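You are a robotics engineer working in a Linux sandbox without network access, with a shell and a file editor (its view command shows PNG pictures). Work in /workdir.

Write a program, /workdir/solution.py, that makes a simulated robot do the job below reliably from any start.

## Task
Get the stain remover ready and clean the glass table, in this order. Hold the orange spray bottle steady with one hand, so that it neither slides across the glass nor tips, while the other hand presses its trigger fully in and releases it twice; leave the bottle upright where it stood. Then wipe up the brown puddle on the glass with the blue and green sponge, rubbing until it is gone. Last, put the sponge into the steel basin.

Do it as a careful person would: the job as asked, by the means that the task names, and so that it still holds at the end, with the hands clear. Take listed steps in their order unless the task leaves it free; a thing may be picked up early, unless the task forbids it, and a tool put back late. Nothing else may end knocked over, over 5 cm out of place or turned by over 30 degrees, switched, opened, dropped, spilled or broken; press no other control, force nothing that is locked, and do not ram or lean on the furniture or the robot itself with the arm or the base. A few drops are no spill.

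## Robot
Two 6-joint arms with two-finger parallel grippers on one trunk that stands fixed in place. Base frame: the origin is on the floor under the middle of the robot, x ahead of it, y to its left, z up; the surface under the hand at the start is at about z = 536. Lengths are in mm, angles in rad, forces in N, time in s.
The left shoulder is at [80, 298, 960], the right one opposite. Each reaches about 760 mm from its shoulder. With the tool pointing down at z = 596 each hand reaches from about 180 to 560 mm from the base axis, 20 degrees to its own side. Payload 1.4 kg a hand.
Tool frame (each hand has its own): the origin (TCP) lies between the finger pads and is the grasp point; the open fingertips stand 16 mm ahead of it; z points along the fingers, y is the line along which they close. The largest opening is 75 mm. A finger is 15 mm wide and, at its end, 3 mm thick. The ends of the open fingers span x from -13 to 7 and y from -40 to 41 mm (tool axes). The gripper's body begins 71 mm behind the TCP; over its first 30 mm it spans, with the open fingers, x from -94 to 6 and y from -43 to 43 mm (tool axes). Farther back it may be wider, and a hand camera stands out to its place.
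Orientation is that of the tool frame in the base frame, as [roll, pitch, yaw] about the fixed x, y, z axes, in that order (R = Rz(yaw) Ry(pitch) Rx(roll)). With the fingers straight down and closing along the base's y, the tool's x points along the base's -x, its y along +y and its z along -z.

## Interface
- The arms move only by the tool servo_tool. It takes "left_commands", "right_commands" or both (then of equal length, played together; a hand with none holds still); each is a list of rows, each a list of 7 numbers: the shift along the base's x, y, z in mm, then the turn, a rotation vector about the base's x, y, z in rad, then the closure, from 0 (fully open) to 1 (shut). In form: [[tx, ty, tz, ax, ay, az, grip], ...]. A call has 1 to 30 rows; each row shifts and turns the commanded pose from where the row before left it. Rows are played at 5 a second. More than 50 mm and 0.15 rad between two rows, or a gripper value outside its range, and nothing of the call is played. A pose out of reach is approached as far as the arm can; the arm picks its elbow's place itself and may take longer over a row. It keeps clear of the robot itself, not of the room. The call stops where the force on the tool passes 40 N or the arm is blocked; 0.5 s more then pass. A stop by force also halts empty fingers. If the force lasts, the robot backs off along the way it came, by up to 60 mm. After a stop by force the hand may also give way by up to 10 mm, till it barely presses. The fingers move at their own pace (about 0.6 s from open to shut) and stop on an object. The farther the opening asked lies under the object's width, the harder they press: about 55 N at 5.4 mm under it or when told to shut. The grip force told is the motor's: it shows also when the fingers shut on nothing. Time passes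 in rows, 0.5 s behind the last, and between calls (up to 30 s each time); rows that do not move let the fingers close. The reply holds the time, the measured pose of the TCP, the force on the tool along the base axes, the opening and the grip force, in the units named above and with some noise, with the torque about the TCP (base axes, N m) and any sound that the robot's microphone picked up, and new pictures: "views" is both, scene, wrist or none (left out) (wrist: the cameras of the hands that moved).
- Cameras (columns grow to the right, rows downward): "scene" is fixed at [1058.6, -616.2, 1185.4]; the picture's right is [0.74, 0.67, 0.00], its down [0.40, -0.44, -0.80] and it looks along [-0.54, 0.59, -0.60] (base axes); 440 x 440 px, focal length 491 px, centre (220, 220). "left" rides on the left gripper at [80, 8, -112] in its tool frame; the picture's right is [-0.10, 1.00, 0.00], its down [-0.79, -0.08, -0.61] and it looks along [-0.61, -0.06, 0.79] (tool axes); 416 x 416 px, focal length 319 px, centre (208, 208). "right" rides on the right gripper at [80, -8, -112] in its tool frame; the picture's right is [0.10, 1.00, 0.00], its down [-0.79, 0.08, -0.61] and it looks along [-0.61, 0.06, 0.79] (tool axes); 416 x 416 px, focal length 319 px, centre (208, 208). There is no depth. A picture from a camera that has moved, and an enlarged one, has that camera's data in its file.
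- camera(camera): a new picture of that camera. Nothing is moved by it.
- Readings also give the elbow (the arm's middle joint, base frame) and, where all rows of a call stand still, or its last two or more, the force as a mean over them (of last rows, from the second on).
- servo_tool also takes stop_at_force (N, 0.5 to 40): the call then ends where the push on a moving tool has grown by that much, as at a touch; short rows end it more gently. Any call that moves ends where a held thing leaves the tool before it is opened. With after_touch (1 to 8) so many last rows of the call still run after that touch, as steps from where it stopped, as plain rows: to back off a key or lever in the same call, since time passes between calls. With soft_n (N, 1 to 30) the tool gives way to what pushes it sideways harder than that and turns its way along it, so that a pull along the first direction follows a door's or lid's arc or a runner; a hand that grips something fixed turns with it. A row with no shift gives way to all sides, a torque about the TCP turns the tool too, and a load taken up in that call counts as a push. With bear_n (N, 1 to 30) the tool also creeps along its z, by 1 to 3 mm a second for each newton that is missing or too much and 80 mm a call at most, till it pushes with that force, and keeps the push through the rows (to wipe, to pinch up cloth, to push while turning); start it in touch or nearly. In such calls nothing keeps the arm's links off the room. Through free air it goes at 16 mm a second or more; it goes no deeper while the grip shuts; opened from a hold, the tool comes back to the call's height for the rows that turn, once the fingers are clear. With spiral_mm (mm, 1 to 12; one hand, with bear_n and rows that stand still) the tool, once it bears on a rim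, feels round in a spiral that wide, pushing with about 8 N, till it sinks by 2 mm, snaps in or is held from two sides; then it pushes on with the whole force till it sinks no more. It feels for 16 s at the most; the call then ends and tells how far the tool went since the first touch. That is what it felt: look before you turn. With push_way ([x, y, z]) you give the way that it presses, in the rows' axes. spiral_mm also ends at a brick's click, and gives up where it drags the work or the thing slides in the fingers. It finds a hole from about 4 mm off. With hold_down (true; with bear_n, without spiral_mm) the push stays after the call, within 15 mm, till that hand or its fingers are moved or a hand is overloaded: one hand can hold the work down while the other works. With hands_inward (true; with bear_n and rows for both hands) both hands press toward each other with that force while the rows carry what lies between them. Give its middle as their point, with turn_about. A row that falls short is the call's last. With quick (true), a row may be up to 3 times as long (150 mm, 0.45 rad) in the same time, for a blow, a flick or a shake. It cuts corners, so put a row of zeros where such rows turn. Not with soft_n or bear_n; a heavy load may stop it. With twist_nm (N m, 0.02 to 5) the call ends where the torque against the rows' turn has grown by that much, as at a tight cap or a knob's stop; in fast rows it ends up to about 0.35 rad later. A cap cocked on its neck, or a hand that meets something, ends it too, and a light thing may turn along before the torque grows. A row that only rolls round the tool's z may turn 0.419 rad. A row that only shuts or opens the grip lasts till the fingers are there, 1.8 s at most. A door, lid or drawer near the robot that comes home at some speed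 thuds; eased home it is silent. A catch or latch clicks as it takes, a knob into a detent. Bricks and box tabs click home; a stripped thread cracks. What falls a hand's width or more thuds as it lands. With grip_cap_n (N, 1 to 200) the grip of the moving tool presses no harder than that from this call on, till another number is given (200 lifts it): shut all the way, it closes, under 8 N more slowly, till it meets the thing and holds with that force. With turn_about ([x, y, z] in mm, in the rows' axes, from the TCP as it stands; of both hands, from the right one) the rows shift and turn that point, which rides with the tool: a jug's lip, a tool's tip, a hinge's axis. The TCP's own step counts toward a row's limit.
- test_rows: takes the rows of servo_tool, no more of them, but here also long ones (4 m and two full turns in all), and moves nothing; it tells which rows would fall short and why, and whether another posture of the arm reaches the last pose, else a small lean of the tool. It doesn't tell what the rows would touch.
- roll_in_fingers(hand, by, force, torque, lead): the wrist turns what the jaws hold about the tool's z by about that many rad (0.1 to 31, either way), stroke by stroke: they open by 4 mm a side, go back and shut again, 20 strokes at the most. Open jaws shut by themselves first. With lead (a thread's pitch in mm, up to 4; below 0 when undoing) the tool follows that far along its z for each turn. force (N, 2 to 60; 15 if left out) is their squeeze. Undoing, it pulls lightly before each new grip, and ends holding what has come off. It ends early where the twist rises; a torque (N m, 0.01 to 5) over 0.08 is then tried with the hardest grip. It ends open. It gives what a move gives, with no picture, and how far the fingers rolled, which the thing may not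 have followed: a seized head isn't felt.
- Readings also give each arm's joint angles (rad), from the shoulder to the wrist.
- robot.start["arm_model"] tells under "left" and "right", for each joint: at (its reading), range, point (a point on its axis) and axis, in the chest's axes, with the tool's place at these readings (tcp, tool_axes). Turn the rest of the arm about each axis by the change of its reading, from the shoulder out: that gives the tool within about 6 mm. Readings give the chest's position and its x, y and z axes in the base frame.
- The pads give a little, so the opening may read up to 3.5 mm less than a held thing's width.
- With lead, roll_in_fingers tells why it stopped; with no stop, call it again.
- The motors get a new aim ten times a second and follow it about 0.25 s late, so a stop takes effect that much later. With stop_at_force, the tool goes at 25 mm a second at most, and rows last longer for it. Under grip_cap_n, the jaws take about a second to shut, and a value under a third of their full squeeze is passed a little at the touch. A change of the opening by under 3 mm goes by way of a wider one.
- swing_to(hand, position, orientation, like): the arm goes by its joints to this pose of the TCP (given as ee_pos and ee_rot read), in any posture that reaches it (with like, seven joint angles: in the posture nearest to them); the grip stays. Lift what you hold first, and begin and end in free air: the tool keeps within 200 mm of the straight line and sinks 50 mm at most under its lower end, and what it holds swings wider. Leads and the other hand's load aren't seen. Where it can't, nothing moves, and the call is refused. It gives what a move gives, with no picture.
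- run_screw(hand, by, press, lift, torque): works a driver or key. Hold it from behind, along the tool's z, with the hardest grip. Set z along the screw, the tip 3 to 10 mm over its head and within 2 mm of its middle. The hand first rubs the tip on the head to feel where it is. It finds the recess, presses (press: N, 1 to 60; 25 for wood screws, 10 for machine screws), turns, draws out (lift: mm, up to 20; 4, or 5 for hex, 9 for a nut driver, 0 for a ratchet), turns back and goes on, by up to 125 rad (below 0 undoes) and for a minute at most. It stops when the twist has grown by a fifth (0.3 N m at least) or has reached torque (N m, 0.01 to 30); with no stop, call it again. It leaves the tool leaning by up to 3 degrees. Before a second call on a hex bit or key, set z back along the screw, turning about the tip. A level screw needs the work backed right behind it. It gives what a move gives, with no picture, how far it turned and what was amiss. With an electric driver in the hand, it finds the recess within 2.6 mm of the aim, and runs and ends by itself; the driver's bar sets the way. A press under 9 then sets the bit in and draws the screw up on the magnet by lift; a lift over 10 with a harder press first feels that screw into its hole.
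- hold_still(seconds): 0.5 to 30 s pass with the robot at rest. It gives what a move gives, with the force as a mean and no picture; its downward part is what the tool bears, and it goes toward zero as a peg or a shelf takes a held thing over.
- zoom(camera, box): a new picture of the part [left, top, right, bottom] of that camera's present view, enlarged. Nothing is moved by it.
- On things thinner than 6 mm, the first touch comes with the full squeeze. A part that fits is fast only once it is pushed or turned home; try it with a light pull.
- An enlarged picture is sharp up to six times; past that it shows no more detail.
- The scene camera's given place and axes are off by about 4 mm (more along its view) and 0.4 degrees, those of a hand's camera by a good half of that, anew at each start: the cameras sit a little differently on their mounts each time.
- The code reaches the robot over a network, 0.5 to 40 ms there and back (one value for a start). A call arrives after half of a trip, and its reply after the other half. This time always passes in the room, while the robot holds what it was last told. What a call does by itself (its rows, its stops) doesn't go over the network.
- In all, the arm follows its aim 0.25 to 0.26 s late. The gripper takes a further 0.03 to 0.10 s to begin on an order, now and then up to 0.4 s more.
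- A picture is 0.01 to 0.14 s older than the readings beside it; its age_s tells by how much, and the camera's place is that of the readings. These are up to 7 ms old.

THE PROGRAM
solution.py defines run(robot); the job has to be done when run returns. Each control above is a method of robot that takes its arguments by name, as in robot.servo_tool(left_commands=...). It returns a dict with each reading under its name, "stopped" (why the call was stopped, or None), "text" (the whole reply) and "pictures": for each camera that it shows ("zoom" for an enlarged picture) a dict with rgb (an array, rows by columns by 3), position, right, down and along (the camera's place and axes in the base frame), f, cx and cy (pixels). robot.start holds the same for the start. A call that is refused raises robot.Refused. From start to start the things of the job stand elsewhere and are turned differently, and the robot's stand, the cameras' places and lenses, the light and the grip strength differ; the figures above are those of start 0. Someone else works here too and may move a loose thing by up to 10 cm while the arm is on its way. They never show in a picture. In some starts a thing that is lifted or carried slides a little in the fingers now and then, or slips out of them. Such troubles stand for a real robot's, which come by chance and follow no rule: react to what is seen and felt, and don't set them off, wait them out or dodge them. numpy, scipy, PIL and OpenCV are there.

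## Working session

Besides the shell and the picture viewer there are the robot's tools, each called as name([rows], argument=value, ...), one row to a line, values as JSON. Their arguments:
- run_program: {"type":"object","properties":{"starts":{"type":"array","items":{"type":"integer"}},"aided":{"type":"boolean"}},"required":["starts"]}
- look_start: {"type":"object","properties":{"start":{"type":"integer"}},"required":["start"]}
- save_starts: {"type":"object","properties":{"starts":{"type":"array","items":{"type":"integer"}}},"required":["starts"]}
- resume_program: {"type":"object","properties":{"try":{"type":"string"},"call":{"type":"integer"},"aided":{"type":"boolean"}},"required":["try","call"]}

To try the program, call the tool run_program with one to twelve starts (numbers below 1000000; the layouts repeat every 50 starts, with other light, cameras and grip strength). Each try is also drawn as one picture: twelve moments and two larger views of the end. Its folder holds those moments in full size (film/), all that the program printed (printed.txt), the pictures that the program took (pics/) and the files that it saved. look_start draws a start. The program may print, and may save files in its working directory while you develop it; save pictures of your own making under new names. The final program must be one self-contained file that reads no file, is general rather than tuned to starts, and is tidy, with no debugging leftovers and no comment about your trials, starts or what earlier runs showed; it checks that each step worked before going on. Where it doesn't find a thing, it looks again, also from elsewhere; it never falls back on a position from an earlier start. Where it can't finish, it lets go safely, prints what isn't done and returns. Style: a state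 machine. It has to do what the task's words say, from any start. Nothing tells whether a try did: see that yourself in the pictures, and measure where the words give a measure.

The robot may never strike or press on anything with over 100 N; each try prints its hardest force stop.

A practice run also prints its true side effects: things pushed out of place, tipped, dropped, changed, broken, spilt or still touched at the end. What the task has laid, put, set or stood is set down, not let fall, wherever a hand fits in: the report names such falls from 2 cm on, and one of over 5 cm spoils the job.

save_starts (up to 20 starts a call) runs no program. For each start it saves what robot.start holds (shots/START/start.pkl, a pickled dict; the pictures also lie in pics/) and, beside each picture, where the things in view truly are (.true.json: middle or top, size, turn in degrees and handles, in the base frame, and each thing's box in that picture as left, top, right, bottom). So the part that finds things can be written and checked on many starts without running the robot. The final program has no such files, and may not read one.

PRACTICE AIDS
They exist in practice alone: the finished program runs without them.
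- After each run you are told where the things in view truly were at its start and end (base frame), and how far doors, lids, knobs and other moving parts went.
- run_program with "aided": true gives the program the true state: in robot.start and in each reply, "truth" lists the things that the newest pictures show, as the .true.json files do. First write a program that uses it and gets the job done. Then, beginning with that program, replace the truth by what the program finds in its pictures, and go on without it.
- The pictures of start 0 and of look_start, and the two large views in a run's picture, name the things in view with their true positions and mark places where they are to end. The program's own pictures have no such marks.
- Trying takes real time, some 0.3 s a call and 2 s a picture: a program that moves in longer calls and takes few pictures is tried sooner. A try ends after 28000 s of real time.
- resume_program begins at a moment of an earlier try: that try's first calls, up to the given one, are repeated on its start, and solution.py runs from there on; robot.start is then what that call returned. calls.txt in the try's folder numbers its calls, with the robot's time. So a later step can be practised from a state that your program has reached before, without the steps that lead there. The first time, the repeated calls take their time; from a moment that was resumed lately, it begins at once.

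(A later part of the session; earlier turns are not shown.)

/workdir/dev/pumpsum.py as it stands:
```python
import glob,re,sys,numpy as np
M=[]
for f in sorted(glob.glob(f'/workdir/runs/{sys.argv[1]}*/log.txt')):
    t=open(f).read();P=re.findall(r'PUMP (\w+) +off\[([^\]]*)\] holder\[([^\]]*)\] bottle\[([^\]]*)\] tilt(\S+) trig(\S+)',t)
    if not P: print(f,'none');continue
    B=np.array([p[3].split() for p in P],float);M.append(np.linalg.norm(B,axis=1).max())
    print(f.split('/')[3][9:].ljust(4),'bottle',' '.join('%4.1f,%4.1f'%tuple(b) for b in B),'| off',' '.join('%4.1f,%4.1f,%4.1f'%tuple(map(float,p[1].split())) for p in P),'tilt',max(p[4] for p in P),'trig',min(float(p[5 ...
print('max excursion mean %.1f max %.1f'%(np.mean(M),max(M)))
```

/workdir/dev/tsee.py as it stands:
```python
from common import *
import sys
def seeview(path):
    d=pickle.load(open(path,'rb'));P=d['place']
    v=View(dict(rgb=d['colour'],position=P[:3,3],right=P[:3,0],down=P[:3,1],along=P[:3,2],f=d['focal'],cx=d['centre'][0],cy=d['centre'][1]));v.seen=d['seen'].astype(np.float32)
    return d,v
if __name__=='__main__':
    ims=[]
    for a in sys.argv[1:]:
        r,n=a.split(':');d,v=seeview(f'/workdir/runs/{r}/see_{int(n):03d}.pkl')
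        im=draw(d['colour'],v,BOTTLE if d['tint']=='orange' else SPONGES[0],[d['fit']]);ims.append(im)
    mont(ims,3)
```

View /workdir/a.png

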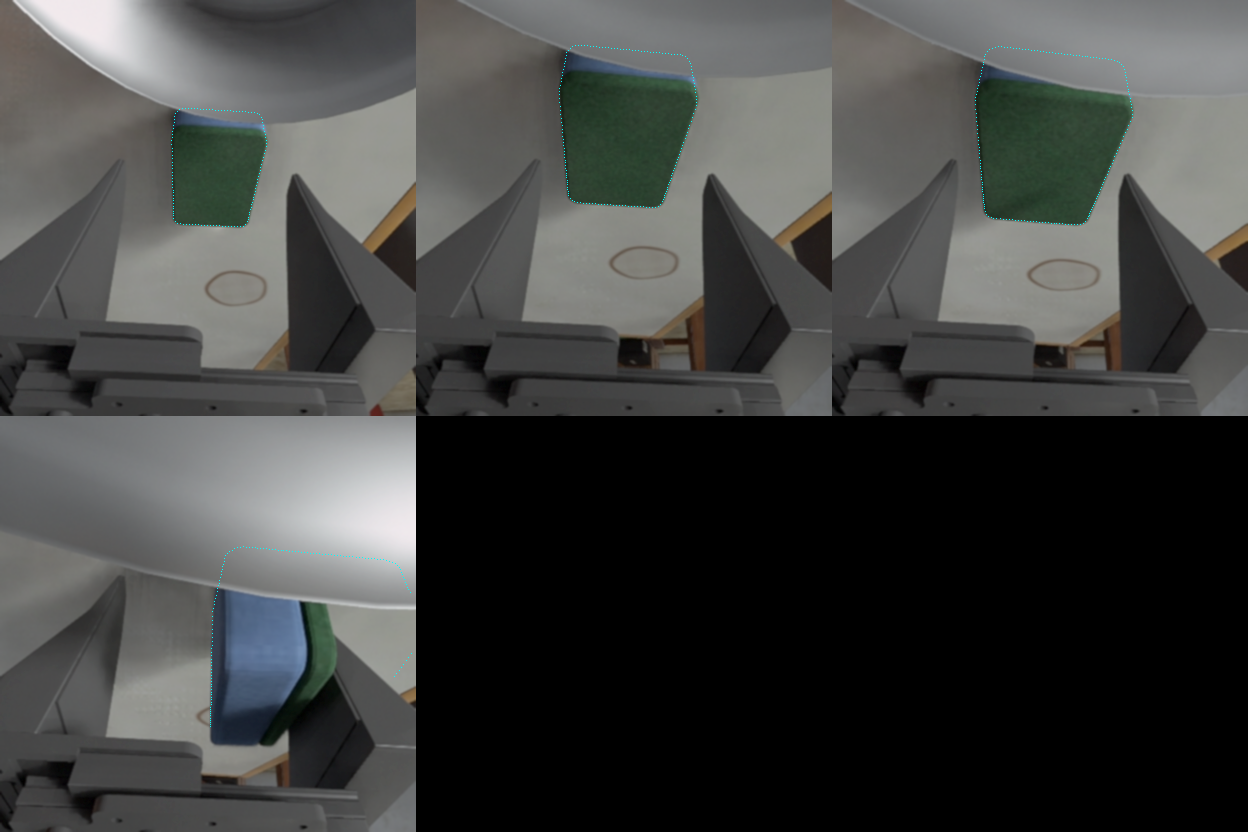

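```bash
cd /workdir; for s in 527 524; do echo == $s; cut -c1-250 runs/070_start$s/log.txt | grep -v "fit \|rim " | awk '/find_puddle/{exit} {print}' | grep -v "see " ; done; echo == 521; tail -22 runs/070_start521/log.txt | cut -c1-220; tail -7 runs/070_start521/moves.txt | cut -c1-300
```

```text
== 527
[0] t=0 survey
[10] t=5 aim
[20] t=21 take_hold
     home left [-10.3   0.  210.8] z [0.87, 0.0, -0.5]  room0.78 gap33
     miss [1.8 0.3 1.1] [0.3 0.2 0.1]
    holder left 23.5 54.0
[35] t=36 reach_trigger
     home right [  7.7 -10.  147.5] z [-0.32, -0.46, -0.83] (+1, 56, 35,-10) m 6.7 room-0.00 gap5
     miss [-1.2  0.4  1.5] [ 0.3 -1.5 -0.2]
[73] t=64 pump
     trigger 47.9 25.2 60.4 51.3 None None
     trigger 75.1 0.0 60.4 51.3 None None
[90] t=78 pump
     trigger 49.6 23.6 60.4 51.3 None None
     trigger 74.9 0.0 60.4 51.3 None None
[93] t=85 release
   ! text 96 servo_tool right hand out of reach, approached as far as the arm can: row 3 (row 3: joint 4 at its end (1 is at the shoulder); short by 10.0 mm and 0.017 rad)
Setback while letting go of the bottle: the right arm fell short
   ! text 107 test_rows right hand would fall short: row 10, 11, 12, 13, 14, 15 (row 10: the arm can't take that pose from this posture; short by 14.0 mm and 0.035 rad; another posture of the arm reaches the last pose)
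[109] t=107 survey
== 524
[0] t=0 survey
[10] t=4 aim
[21] t=30 take_hold
     home right [ 17.    0.  216.1] z [0.0, 0.0, -1.0]  room0.61 gap1
     miss [ 1.4  0.2 -0.3] [-0.   0.  -0.2]
    holder right 23.8 48.1
[35] t=45 reach_trigger
   ! text 38 test_rows left hand would fall short: row 11, 12, 13, 14, 15, 16 (row 11: the arm would meet the robot's body; short by 4.0 mm and 0.017 rad; no clear posture reaches the last pose from here; it does with the tool turned by [0.017
   ! text 39 test_rows left hand would fall short: row 11, 12, 13, 14, 15, 16 (row 11: the arm would meet the robot's body; short by 4.0 mm and 0.017 rad; no clear posture reaches the last pose from here; it does with the tool turned by [0.017
   ! text 40 test_rows left hand would fall short: row 10, 11, 12, 13 (row 10: the arm would meet the robot's body; short by 4.0 mm and 0.017 rad; no clear posture reaches the last pose from here; it does with the tool turned by [0.017, 0.14, 
   ! text 41 test_rows left hand would fall short: row 11, 12, 13, 14, 15, 16 (row 11: the arm would meet the robot's body; short by 4.0 mm and 0.017 rad; no clear posture reaches the last pose from here; it does with the tool turned by [0.017
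   ! text 42 test_rows left hand would fall short: row 10, 11, 12, 13 (row 10: the arm would meet the robot's body; short by 4.0 mm and 0.017 rad; no clear posture reaches the last pose from here; it does with the tool turned by [0.017, 0.14, 
   ! text 43 test_rows left hand would fall short: row 10, 11, 12, 13 (row 10: the arm would meet the robot's body; short by 4.0 mm and 0.017 rad; no clear posture reaches the last pose from here; it does with the tool turned by [0.017, 0.14, 
Setback while reaching for the trigger: the left arm has no free route
[53] t=62 survey
[59] t=62 aim
[69] t=76 take_hold
     home left [ 19.5   0.  215.5] z [-0.5, -0.0, -0.87]  room0.29 gap51
     miss [ 1.3 -0.2  0.8] [-0.   0.4  0.4]
    holder left 24.1 46.0
[85] t=92 reach_trigger
     home right [ 12.6   2.5 146.4] z [-0.46, -0.87, -0.14] (-1,  8, 28,-10) m 6.2 room0.11 gap13
     miss [ 1.1 -1.4 -0.2] [-0.5  0.2  0. ]
[108] t=105 pump
     trigger 46.3 26.1 59.1 47.8 None None
     trigger 74.8 0.1 59.1 47.8 None None
[115] t=114 pump
     trigger 49.0 26.4 59.1 47.8 None None
     trigger 74.8 0.2 59.1 47.8 None None
[119] t=122 release
== 521
[114] t=162 inspect
    stains 0 
[115] t=162 pick
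     [119] fit blue-green 32 scene [498.9  -7.8] 0.97
     [120] see right blue-green [0.96, 0.96] c0.93 d[-0.7 -9.9 -4.3] r[-1.6  0.8  0.7] rel[-85.2   4.9 118.5] sh[-0.4  3.7 -2.3] tw[ 0.7 -7.9  0.6]
     home right [-6.   0.  22.4] z [0.5, 0.0, -0.87]  room0.20 gap278
     [123] see right blue-green [0.97, 0.97] c0.94 d[ 1.6 -0.9 -6.6] r[-0.5 -0.1 -0. ] rel[-36.6  -0.3  77.6] sh[-1.1 11.7  1.1] tw[ 2.2 -8.7 -0.2]
     [125] see right blue-green [0.98] c0.95 d[-0.7  0.7 -1.2] r[0. 0. 0.] rel[-22.4  -0.8  54.3] sh[-1.1 11.7  1.1] tw[ 2.2 -8.7 -0.2]
     [127] see right blue-green [0.97] c0.94 d[ 0.7  1.9 -2.4] r[0.2 0.1 0. ] rel[-6.1 -1.5 25.4] sh[-1.1 11.7  1.1] tw[ 2.2 -8.7 -0.2]
     [129] see right blue-green [0.96] c0.93 d[-0.3  1.4  0.5] r[ 0.  -0.1  0. ] rel[-6.4 -1.1 21.8] sh[-1.1 11.7  1.1] tw[ 2.2 -8.7 -0.2]
     miss [ 0.7 -1.1  0.2] [-0.1 -0.  -0.1]
    right 38.2 7.7 shift[-1.1 11.7 10.8] twist[ 2.5 -8.6 -0.2]
[132] t=187 stow
     [136] fit orange 224 scene [ 407.  -120.9] 0.89
     [136] rim [ 678. -214.] 0.83
     [137] rim [ 682. -210.] 0.86
     set down at [ 664.7 -212.5  579.8] tip 20 gap 14
[144] t=206 verify
     [146] fit orange 224 scene [ 407.  -120.8] 0.89
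     [146] rim [ 680. -214.] 0.79
     [147] rim [ 682. -210.] 0.86
The job is done.
134 right 19 sum [ 155.3 -212.1   75.7] [  2.6 -18.4  11.5] from [496.7 -15.5 598.2] pos [654.7, -227.4, 682.1] rot [-3.114, 0.703, -2.977] q [0.124, 1.264, 0.0, 1.168, 0.007, 1.573, -0.03] F [2.0, -0.1, 0.9] 38.2 7.3 
138 right 10 sum [  3.8   4.4 -97. ] [ 0.2 -1.   0.1] from [ 651.1 -228.2  673.2] pos [658.3, -225.0, 582.6] rot [-3.115, 0.712, -2.976] q [0.127, 1.599, 0.0, 0.899, -0.068, 1.573, -0.03] F [-0.8, -0.3, 2.9] 38.2 7.6 
139 right 4 sum [ -0.4  -1.7 -14.1] [ 0.1 -0.  -0.2] from [ 655.  -223.7  576.2] pos [657.3, -225.8, 568.8] rot [-3.114, 0.71, -2.976] q [0.126, 1.649, 0.0, 0.846, -0.066, 1.573, -0.03] F [-10.4, -2.8, 7.5] 38.2 7.4 
140 right 1 sum [ 2.7 -0.3  6.7] [-0. -0. -0.] from [ 654.6 -225.5  562.1] pos [657.9, -226.8, 569.6] rot [-3.114, 0.712, -2.978] q [0.124, 1.648, 0.0, 0.848, -0.066, 1.573, -0.03] F [6.5, 0.8, -4.5] 38.2 7.3 
141 right 3 sum [0. 0. 0.] [0. 0. 0.] from [ 657.3 -225.8  568.8] pos [657.3, -226.4, 569.3] rot [-3.114, 0.71, -2.978] q [0.126, 1.646, 0.0, 0.852, -0.068, 1.573, -0.03] F [0.4, 0.5, -0.3] 74.9 0.1 
142 right 12 sum [  1.2  -0.4 118.9] [ 0.  -0.3 -0.1] from [ 657.3 -225.8  568.8] pos [660.2, -225.5, 682.4] rot [-3.112, 0.729, -2.976] q [0.127, 1.272, 0.0, 1.159, -0.019, 1.574, -0.03] F [8.6, 0.8, -5.5] 74.9 0.0 
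144 right 15 sum [-331.7 -104.3  213.5] [-1.5 41.1 -9.1] from [ 659.4 -226.1  688.1] pos [332.6, -328.8, 900.2] rot [-3.138, 0.01, 3.138] q [-0.091, 0.211, 0.0, 1.911, 1.009, 1.573, -0.087] F [5.1, -0.2, 0.4] 74.9 0.1 
```

View /workdir/runs/070_start527/film.png

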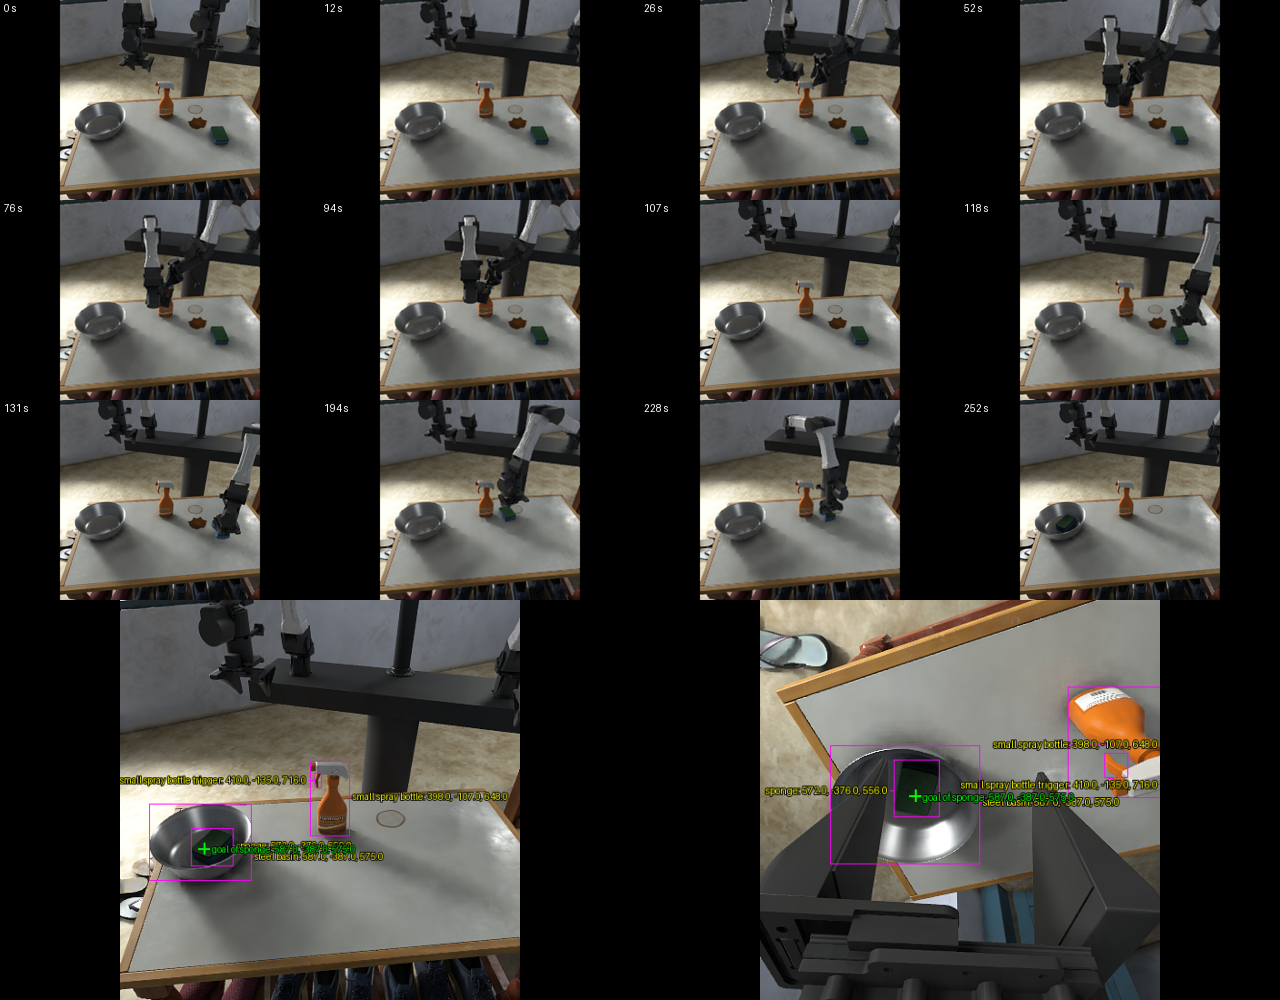

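```bash
cd /workdir; for d in runs/0[3-7]*_start{27,77,127,177,227,277,327,377,427,477,527}; do [ -f $d/log.txt ] && { echo == $d; grep -h "home \|trigger [0-9]\|Setback" $d/log.txt | head -9 | cut -c1-200; }; done; cat dev/pumplog.py dev/ps2.sh; awk '$1>=56 && $1<=100' runs/070_start527/moves.txt | cut -c1-290
```

```text
== runs/040_start27
     home right [-14.9   0.  212.2] z [0.17, 0.0, -0.98]  room0.79 gap1
     home left [ 16.   -5.2 160.9] z [0.08, 0.66, -0.74] (+1, 48, -7, 10) m 5.7 room0.34 gap12
     trigger 45.2 41.4 64.0 53.3 20.0 [403.0, -105.0, 649.0]
     trigger 74.4 0.0 64.0 53.3 -0.0 [402.0, -103.0, 649.0]
     trigger 46.2 31.9 64.0 53.3 20.0 [403.0, -102.0, 649.0]
     trigger 75.0 0.1 64.0 53.3 -0.0 [402.0, -102.0, 649.0]
     home left [-4.  0. 21.] z [0.0, 0.0, -1.0]  room0.39 gap461
     home right [-4.8  0.  22. ] z [0.17, 0.0, -0.98]  room0.51 gap217
== runs/057_start127
     home right [-14.9   0.  212.2] z [0.17, 0.0, -0.98]  room0.77 gap13
     home left [ 16.   -5.2 160.9] z [0.08, 0.66, -0.74] (+1, 48, -7, 10) m 5.3 room0.34 gap12
     trigger 53.4 41.1 64.0 53.3 None None
     trigger 75.0 0.1 64.0 53.3 None None
     trigger 52.6 42.3 64.0 53.3 None None
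     trigger 74.9 0.1 64.0 53.3 None None
     home left [-4.  0. 21.] z [0.0, 0.0, -1.0]  room0.35 gap456
     home right [-4.8  0.  22. ] z [0.17, 0.0, -0.98]  room0.51 gap211
== runs/065_start127
     home right [-14.    0.  212.2] z [0.0, 0.0, -1.0]  room0.83 gap10
     home left [ 15.1  -4.  157.5] z [0.0, 0.67, -0.74] (+1, 48,  0,  0) m 4.4 room0.15 gap12
== runs/058_start177
     home right [-14.9   0.  212.2] z [0.17, 0.0, -0.98]  room0.80 gap-4
     home left [ 16.2  -0.5 161.9] z [-0.0, 0.67, -0.74] (+1, 48,  0, 10) m 6.4 room0.10 gap12
     trigger 51.5 41.7 64.4 53.8 None None
     trigger 74.6 0.0 64.4 53.8 None None
     trigger 52.3 41.3 64.4 53.8 None None
     trigger 74.3 0.0 64.4 53.8 None None
     home left [-4.  0. 21.] z [0.0, 0.0, -1.0]  room0.31 gap457
     home right [-4.8  0.  22. ] z [0.17, 0.0, -0.98]  room0.48 gap214
== runs/064_start177
     home right [-14.    0.  212.2] z [0.0, 0.0, -1.0]  room0.82 gap-3
     home left [ 15.1  -4.  157.5] z [0.0, 0.67, -0.74] (+1, 48,  0,  0) m 4.4 room0.15 gap10
Setback while working the trigger: the fingers have slipped past the trigger
     home right [  5.9   0.  214.5] z [-0.17, -0.0, -0.98]  room0.52 gap3
     home left [ 14.9  -1.4 165.8] z [0.09, 0.76, -0.64] (+1, 40, -7, 20) m 5.9 room0.13 gap13
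== runs/065_start177
     home right [-14.    0.  212.2] z [0.0, 0.0, -1.0]  room0.83 gap-4
     home left [ 15.1  -4.  157.5] z [0.0, 0.67, -0.74] (+1, 48,  0,  0) m 4.4 room0.14 gap10
== runs/067_start327
     home right [-14.    0.  212.2] z [0.0, 0.0, -1.0]  room0.83 gap-4
     home left [ 15.1  -4.  157.5] z [0.0, 0.67, -0.74] (+1, 48,  0,  0) m 4.4 room0.17 gap11
== runs/070_start527
     home left [-10.3   0.  210.8] z [0.87, 0.0, -0.5]  room0.78 gap33
     home right [  7.7 -10.  147.5] z [-0.32, -0.46, -0.83] (+1, 56, 35,-10) m 6.7 room-0.00 gap5
     trigger 47.9 25.2 60.4 51.3 None None
     trigger 75.1 0.0 60.4 51.3 None None
     trigger 49.6 23.6 60.4 51.3 None None
     trigger 74.9 0.0 60.4 51.3 None None
Setback while letting go of the bottle: the right arm fell short
     home left [-4.  0. 21.] z [0.0, 0.0, -1.0]  room0.30 gap465
     home right [-4.8  0.  22. ] z [0.17, 0.0, -0.98]  room0.65 gap234

_B0=[]
def _st(self):
    for c in ('scene',self.presser.name):
        self.rig.call('camera',camera=c)
    b=_T['small spray bottle'];t=_T['small spray bottle trigger']
    return np.array([self.holder.reported[:3,3],self.presser.reported[:3,3],b['centre'],t['centre']]),b
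def work_trigger(self,widths,spans):
    R=self.scout.bottle.place[:3,:3];a,_=_st(self);o=self.presser.opening;q0=self.holder.q;p0=self.presser.q
    _wt(self,widths,spans)
    b,B=_st(self);d=(b-a)@R;p=self.pinch
    want=(self.bottle_seen@shifted(p.tool,(spans[-1]-p.released)/2*p.across)-self.presser.tool)[:3,3]@-R
    if not _B0: _B0.append(a[2])
    F=lambda h:np.array(self.rig.reading[h.name+'_contact_force'])@R
    print(f" PUMP {'in ' if widths[-1]<40 else 'out'} off{want} holder{d[0]} bottle{((b[2]-_B0[0])@R)[:2]} tilt{B['tilt']} trig{_T['small spray bottle trigger'].get('now')} open{self.presser.opening} ({p.released:.0f},{p.pressed:.0f}) Fp{F(self.presser)}")
Job.work_trigger=work_trigger
def find_puddle(self):
    print(' find_puddle');return State.DONE
Job.find_puddle=find_puddle
_sq=Job.squeeze_trigger
def squeeze_trigger(self):
    _sq(self)
    if self.presser.squeeze>35:
        _st(self);print(f" HARD open{self.presser.opening} {self.presser.squeeze} trig{_T['small spray bottle trigger'].get('now')}")
Job.squeeze_trigger=squeeze_trigger
python3 dev/pumpsum.py $1 | cut -c1-200; for d in runs/$1*; do echo $d $(grep "^     home" $d/log.txt | sed -n 2p | sed 's/.*\] (/(/') $(grep "PUMP in" $d/log.txt | sed 's/.*open//;s/Fp.*//') $(grep "miss" $d/log.txt | sed -n 2p); done; date
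56 right 1 sum [-3.5 -0.2 -0.4] [-0.3  0.8 -0.1] from [ 386.  -101.5  677.5] pos [392.3, -103.6, 686.0] rot [3.042, -0.549, 3.112] q [0.368, 1.6, 0.0, 0.541, 1.478, 1.272, 0.354] F [-6.4, -4.7, 5.2] 74.9 0.1 
57 right 1 sum [-0.5  0.9 -1.5] [ 0.1 -0.  -0. ] from [ 383.7 -102.3  677.9] pos [392.4, -103.3, 685.5] rot [3.042, -0.548, 3.112] q [0.368, 1.604, 0.0, 0.538, 1.478, 1.272, 0.354] F [-6.2, -5.0, 5.0] 74.9 0.0 
58 right 1 sum [-1.1  0.6 -0.9] [ 0.   0.2 -0. ] from [ 384.3 -102.   677.3] pos [391.8, -103.1, 684.5] rot [3.042, -0.55, 3.112] q [0.37, 1.606, 0.0, 0.538, 1.477, 1.272, 0.356] F [1.9, -1.5, 2.1] 74.9 0.0 
59 right 1 sum [-1.   0.1 -0.6] [0.3 0.1 0.4] from [ 384.1 -102.   677. ] pos [388.8, -103.6, 681.7] rot [3.042, -0.562, 3.112] q [0.37, 1.614, 0.0, 0.541, 1.477, 1.267, 0.353] F [-2.6, -4.4, 3.8] 74.9 0.1 
60 right 1 sum [6.9 3.  9.3] [ 0.1 -1.5 -0.3] from [ 383.2 -102.5  676.1] pos [389.2, -103.5, 682.4] rot [3.044, -0.559, 3.11] q [0.37, 1.611, 0.0, 0.541, 1.477, 1.271, 0.354] F [-4.3, -5.3, 0.6] 74.9 0.0 
62 right 1 sum [-5.4 -0.9 -3.9] [0.1 1.2 0.4] from [390.5 -99.9 685.8] pos [387.2, -103.5, 679.9] rot [3.042, -0.562, 3.119] q [0.374, 1.616, 0.0, 0.546, 1.471, 1.269, 0.349] F [8.6, 2.2, -4.4] 74.9 0.0 
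63 right 1 sum [6.  3.1 6.3] [ 0.2 -1.2 -0.5] from [ 385.1 -101.3  681.6] pos [389.3, -96.6, 682.0] rot [3.032, -0.547, 3.12] q [0.384, 1.604, 0.0, 0.55, 1.457, 1.262, 0.361] F [9.3, 2.9, -4.6] 74.8 0.1 
64 right 1 sum [-6.2 -7.  -9.9] [-0.9  1.6 -0.1] from [391.8 -96.6 688.1] pos [391.9, -96.8, 682.7] rot [3.03, -0.541, 3.121] q [0.382, 1.611, 0.0, 0.529, 1.466, 1.262, 0.36] F [3.6, 1.1, 0.2] 74.8 0.1 
65 right 1 sum [2.4 1.  8.5] [ 0.4 -0.3 -0.1] from [ 386.9 -102.3  678.2] pos [391.4, -96.7, 683.4] rot [3.026, -0.546, 3.119] q [0.38, 1.611, 0.0, 0.531, 1.468, 1.258, 0.36] F [7.7, 2.3, -3.1] 74.8 0.1 
66 right 1 sum [-4.7 -3.3 -5.7] [-0.7  1.   0.1] from [ 390.6 -100.2  687.2] pos [387.7, -99.1, 681.4] rot [3.035, -0.557, 3.117] q [0.379, 1.607, 0.0, 0.555, 1.461, 1.262, 0.358] F [4.1, 0.9, 0.1] 74.8 0.1 
68 right 1 sum [-0.6 -2.3 -3.4] [-0.3  0.3 -0. ] from [ 385.6 -103.   680.9] pos [383.7, -101.7, 677.9] rot [3.044, -0.574, 3.11] q [0.377, 1.618, 0.0, 0.555, 1.468, 1.262, 0.358] F [9.2, 2.1, -3.1] 74.9 0.1 
69 right 1 sum [ 8.   2.5 10.9] [ 0.5 -1.6  0. ] from [ 384.  -105.   676.3] pos [384.6, -102.8, 678.4] rot [3.051, -0.57, 3.11] q [0.377, 1.618, 0.0, 0.55, 1.473, 1.269, 0.358] F [-8.4, -3.3, -0.5] 74.9 0.0 
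70 right 1 sum [0.5 0.1 0.9] [ 0.1 -0.  -0.1] from [ 391.4 -102.4  686.4] pos [388.5, -102.5, 680.2] rot [3.046, -0.561, 3.11] q [0.374, 1.62, 0.0, 0.534, 1.477, 1.271, 0.358] F [-5.6, -1.6, -0.2] 74.9 0.0 
71 right 1 sum [-3.  -0.  -1.7] [-0.1  0.4  0.2] from [ 392.5 -102.1  687.1] pos [388.7, -102.3, 680.3] rot [3.042, -0.552, 3.112] q [0.374, 1.599, 0.0, 0.574, 1.45, 1.271, 0.358] F [11.0, 3.1, -4.6] 74.8 0.2 
72 right 1 sum [-5.5 -2.  -7.1] [-0.6  1.3 -0. ] from [ 390.1 -101.9  685. ] pos [387.5, -101.7, 679.9] rot [3.045, -0.559, 3.112] q [0.377, 1.613, 0.0, 0.55, 1.466, 1.271, 0.358] F [3.9, 1.3, -1.3] 74.8 0.1 
74 right 3 sum [0. 0. 0.] [0. 0. 0.] from [ 384.8 -103.8  677.3] pos [386.4, -103.3, 679.2] rot [3.053, -0.567, 3.107] q [0.374, 1.621, 0.0, 0.539, 1.478, 1.272, 0.358] F [-4.5, -2.0, 1.8] 65.7 0.0 
75 right 7 sum [ 4.1  8.4 10.2] [ 0.6 -1.2 -0.3] from [ 384.8 -103.8  677.3] pos [385.5, -98.0, 678.5] rot [3.02, -0.573, 3.107] q [0.375, 1.614, 0.0, 0.56, 1.457, 1.239, 0.361] F [6.8, -1.4, 0.1] 47.9 25.2 
76 right 10 sum [-3.7 -9.7 -8.1] [-0.6  1.4  0.1] from [388.8 -95.4 687.5] pos [381.9, -104.0, 677.5] rot [3.046, -0.587, 3.094] q [0.37, 1.611, 0.0, 0.579, 1.461, 1.255, 0.363] F [2.7, 1.2, -2.6] 75.1 0.0 
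78 right 1 sum [1.5 2.7 4. ] [-0.4 -0.7  0.4] from [ 385.1 -105.2  679.4] pos [382.3, -104.6, 677.6] rot [3.063, -0.579, 3.096] q [0.375, 1.613, 0.0, 0.571, 1.468, 1.272, 0.365] F [5.6, 0.9, -4.9] 75.2 0.1 
79 right 1 sum [ 1.7 -1.3  1.3] [ 0.3 -0.2  0.3] from [ 385.5 -102.9  682. ] pos [382.4, -104.8, 677.7] rot [3.06, -0.576, 3.101] q [0.374, 1.604, 0.0, 0.588, 1.456, 1.272, 0.361] F [9.8, 3.6, -6.5] 75.1 0.2 
80 right 1 sum [-1.8  0.4 -2.1] [-0.2  0.6 -0.5] from [ 385.6 -104.6  681.2] pos [381.8, -104.9, 677.5] rot [3.061, -0.579, 3.1] q [0.374, 1.609, 0.0, 0.579, 1.464, 1.272, 0.361] F [-7.8, -2.7, 0.1] 75.2 0.1 
81 right 1 sum [ 1.6 -0.2  1.4] [-0.2 -0.3  0.1] from [ 382.4 -104.8  677.4] pos [382.3, -104.9, 677.7] rot [3.065, -0.578, 3.098] q [0.374, 1.611, 0.0, 0.572, 1.466, 1.274, 0.363] F [8.2, 2.3, -4.3] 75.1 0.1 
82 right 1 sum [4.4 2.  6.3] [ 0.8 -0.9  0.4] from [ 382.7 -105.5  677.2] pos [382.3, -105.3, 678.0] rot [3.061, -0.578, 3.103] q [0.375, 1.607, 0.0, 0.581, 1.463, 1.274, 0.36] F [-4.4, -1.6, -2.9] 75.1 0.0 
83 right 1 sum [-1.8 -0.7 -2.9] [-0.3  0.5 -0.4] from [ 385.7 -104.   681.9] pos [382.3, -105.1, 677.9] rot [3.061, -0.578, 3.101] q [0.375, 1.607, 0.0, 0.581, 1.463, 1.274, 0.36] F [0.7, -0.3, -4.4] 75.2 0.1 
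84 right 1 sum [1.3 0.7 1.6] [ 0.1 -0.1 -0.1] from [ 382.6 -105.2  677.5] pos [385.2, -104.6, 680.0] rot [3.056, -0.565, 3.105] q [0.374, 1.6, 0.0, 0.578, 1.459, 1.276, 0.36] F [11.6, 3.1, -6.6] 75.2 0.1 
86 right 1 sum [-0.   1.3  0.8] [ 0.3 -0.2  1. ] from [ 383.4 -104.7  678.2] pos [384.9, -104.7, 679.8] rot [3.058, -0.567, 3.105] q [0.374, 1.602, 0.0, 0.578, 1.459, 1.276, 0.36] F [8.2, 1.6, -5.0] 75.1 0.1 
87 right 1 sum [0.9 0.3 1.3] [ 0.  -0.1  0.1] from [ 382.8 -103.8  678. ] pos [385.2, -104.4, 680.6] rot [3.056, -0.566, 3.105] q [0.375, 1.599, 0.0, 0.579, 1.461, 1.276, 0.36] F [-9.5, -3.3, 1.8] 75.2 0.1 
88 right 1 sum [ 0.7 -0.2  0.6] [-0.1 -0.1  0.2] from [ 383.2 -103.9  678.5] pos [386.0, -104.3, 681.5] rot [3.056, -0.562, 3.109] q [0.374, 1.599, 0.0, 0.576, 1.463, 1.278, 0.358] F [-3.9, -0.9, -2.2] 75.2 0.1 
89 right 1 sum [0.3 1.1 0.7] [-0.1  0.1 -0.4] from [ 383.6 -104.4  678.5] pos [386.3, -104.2, 681.5] rot [3.059, -0.562, 3.103] q [0.375, 1.599, 0.0, 0.571, 1.464, 1.279, 0.363] F [7.5, 2.0, -5.6] 75.2 0.1 
91 right 3 sum [0. 0. 0.] [0. 0. 0.] from [ 383.6 -103.7  678.7] pos [386.2, -105.3, 681.4] rot [3.061, -0.562, 3.105] q [0.374, 1.597, 0.0, 0.576, 1.463, 1.281, 0.36] F [6.8, 1.5, -6.0] 66.1 0.0 
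92 right 7 sum [ 6.9  8.4 11. ] [ 0.9 -1.7  0. ] from [ 383.6 -103.7  678.7] pos [387.1, -100.9, 681.9] rot [3.033, -0.558, 3.114] q [0.375, 1.59, 0.0, 0.586, 1.447, 1.26, 0.358] F [6.2, 0.2, -4.3] 49.6 23.6 
93 right 10 sum [ -6.5 -11.1  -9.2] [-0.7  2.   0.3] from [390.5 -95.3 689.7] pos [387.2, -105.4, 685.1] rot [3.049, -0.56, 3.112] q [0.37, 1.585, 0.0, 0.585, 1.463, 1.276, 0.351] F [4.0, 1.8, -3.4] 74.9 0.0 
94 right 1 sum [3.2 0.9 4.6] [ 0.4 -1.  -0.6] from [ 384.  -106.3  680.5] pos [388.5, -105.2, 687.1] rot [3.048, -0.553, 3.112] q [0.37, 1.573, 0.0, 0.6, 1.452, 1.276, 0.354] F [-5.6, -3.2, -1.0] 74.9 0.1 
95 right 3 sum [0. 0. 0.] [0. 0. 0.] from [ 387.2 -105.4  685.1] pos [388.9, -105.5, 687.3] rot [3.048, -0.553, 3.11] q [0.368, 1.573, 0.0, 0.6, 1.452, 1.276, 0.354] F [-0.8, -1.6, -3.7] 74.9 0.1 
96 right 6 sum [32.8 -8.4 52.9] [ 1.  -5.3 -2.2] from [ 387.2 -105.4  685.1] pos [393.7, -109.1, 709.1] rot [3.066, -0.548, 3.082] q [0.358, 1.511, 0.0, 0.632, 1.48, 1.286, 0.37] F [2.7, 1.3, -4.7] 74.6 0.1 
```

```bash
cd /workdir; grep "see " runs/070_start527/log.txt | head -24 | cut -c1-220; cd dev; python3 tsee.py $(ls ../runs/070_start527/see_0[4-9]*.pkl | sed 's/.*see_0*\([0-9]*\).pkl/070_start527:\1/' | tail -9)
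```

```text
     [15] see right orange [0.86, 0.87] c0.89 d[16.   9.6 -2. ] r[-0.6 -1.1  0.1] rel[ 54.  -25.4 260.6] sh[0. 0. 0.] tw[0. 0. 0.]
     [20] see left orange [0.84, 0.83] c0.89 d[15.4 -2.7  6.6] r[-0.5 -0.9 -1.5] rel[-141.7  -14.2  204.4] sh[0. 0. 0.] tw[0. 0. 0.]
     [23] see left orange [0.94, 0.94] c0.95 d[ 3.8  0.4 -1. ] r[1.9 0.3 0.3] rel[-63.7  -3.9 234.2] sh[-17.9   0.5  -4.5] tw[0.5 0.9 1.5]
     [27] see left orange [0.94] c0.94 d[-2.6 -0.4  0.6] r[0.1 0.1 0.1] rel[-42.8   2.5 231.7] sh[-17.9   0.5  -4.5] tw[0.5 0.9 1.5]
     [29] see left orange [0.95] c0.96 d[-1.3  0.5  0.4] r[-0.2 -0.2 -0.1] rel[ -8.3   1.2 210.7] sh[-17.9   0.5  -4.5] tw[0.5 0.9 1.5]
     [32] see left orange [0.97] c0.96 d[0.2 0.3 1.2] r[-0.1 -0.1 -0.1] rel[-10.3   0.3 208.6] sh[-17.9   0.5  -4.5] tw[0.5 0.9 1.5]
     [36] see right orange [0.86, 0.86] c0.89 d[-0.6 -0.3 -0.1] r[-0.2  0.1 -0.5] rel[ 53.9 -24.4 260.5] sh[-14.  -10.9   1.4] tw[ 0.6  1.1 -0.1]
     [39] see right orange [0.9, 0.9] c0.81 d[ 0.6  1.8 -0.5] r[0.  0.  1.1] rel[ 26.7  19.5 189.4] sh[-13.1 -11.1   1.2] tw[0.9 1.  0.4]
     [42] see right orange [0.92, 0.92] c0.87 d[0.2 0.3 0.8] r[ 0.  -0.1 -0.2] rel[ 25.5  12.6 190.8] sh[-14.1 -13.4   1.7] tw[ 0.9  1.  -0.7]
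     [48] see right orange [0.88] c0.80 d[-0.4 -0.2 -0.4] r[-0.   0.1 -0.1] rel[ 19.9   7.9 181.2] sh[-14.1 -13.4   1.7] tw[ 0.9  1.  -0.7]
     [54] see right orange [0.85] c0.73 d[-0.8  0.3 -0.5] r[-0.1  0.  -0.1] rel[ 15.5   3.1 165.5] sh[-14.1 -13.4   1.7] tw[ 0.9  1.  -0.7]
     [61] see right orange [0.47] c0.46 d[-0.7 -0.2  0.1] r[-0.2  0.6  0.2] rel[ 10.3  -9.3 147.9] sh[-14.1 -13.4   1.7] tw[ 0.9  1.  -0.7]
     [67] see right orange [0.46] c0.41 d[-0.2 -1.3 -0.4] r[-0.3  0.4 -0.1] rel[  4.6  -8.4 147.3] sh[-14.1 -13.4   1.7] tw[ 0.9  1.  -0.7]
     [73] see right orange [0.49] c0.44 d[0.  0.3 0.1] r[0.1 0.  0.2] rel[  7.2  -9.6 145.7] sh[-14.1 -13.4   1.7] tw[ 0.9  1.  -0.7]
     [77] see right orange [0.47] c0.44 d[-1.1 -1.2  0.7] r[-0.5  0.4  0.5] rel[  6.4 -14.2 142.3] sh[-14.1 -13.4   1.7] tw[ 0.9  1.  -0.7]
     [85] see right orange [0.46] c0.43 d[0.6 0.2 0.3] r[ 0.1 -0.3  0.3] rel[  8.1 -12.1 144.6] sh[-14.1 -13.4   1.7] tw[ 0.9  1.  -0.7]
     [90] see right orange [0.46] c0.42 d[-0.8  0.1 -0.1] r[0.  0.1 0.1] rel[  8.5 -10.2 146.2] sh[-14.1 -13.4   1.7] tw[ 0.9  1.  -0.7]
     [122] see left blue-green [0.98, 0.98] c0.95 d[-10.1   0.   -3. ] r[-1.1  2.5 -0.5] rel[-10.2  -2.3 115.6] sh[-18.1   1.6  -6. ] tw[-1.2  0.8  1.3]
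     [125] see left blue-green [0.98, 0.98] c0.96 d[-0.6  2.1 -0.7] r[-0.7 -0.1  0. ] rel[-6.1 -2.3 77.5] sh[-12.4  -0.4  -3.3] tw[-0.2 -1.8  1.8]
     [127] see left blue-green [0.98] c0.96 d[-0.   0.2  0.4] r[-0.2 -0.2  0.1] rel[-4.8 -0.1 56.2] sh[-12.4  -0.4  -3.3] tw[-0.2 -1.8  1.8]
     [130] see left blue-green [0.98] c0.96 d[-1.5 -0.3 -0.5] r[ 0.  -0.3  0.1] rel[-1.7  0.1 22.2] sh[-12.4  -0.4  -3.3] tw[-0.2 -1.8  1.8]
     [161] see right blue-green [0.96, 0.96] c0.93 d[-3.4  6.7  6.8] r[ 1.3  0.9 -1.4] rel[-32.2  -6.1  93. ] sh[-14.1 -13.4   1.7] tw[ 0.9  1.  -0.7]
     [164] see right blue-green [0.96, 0.96] c0.92 d[-1.7  0.  -1.2] r[-0.2  0.3 -0.1] rel[-14.9  -1.6  85.9] sh[-11.2 -18.9  -4.8] tw[-0.4  0.1  0.7]
     [170] see right blue-green [0.96] c0.93 d[0.2 0.5 1. ] r[ 0.3 -0.2 -0.1] rel[-10.1  -0.7  57.7] sh[-11.2 -18.9  -4.8] tw[-0.4  0.1  0.7]
```

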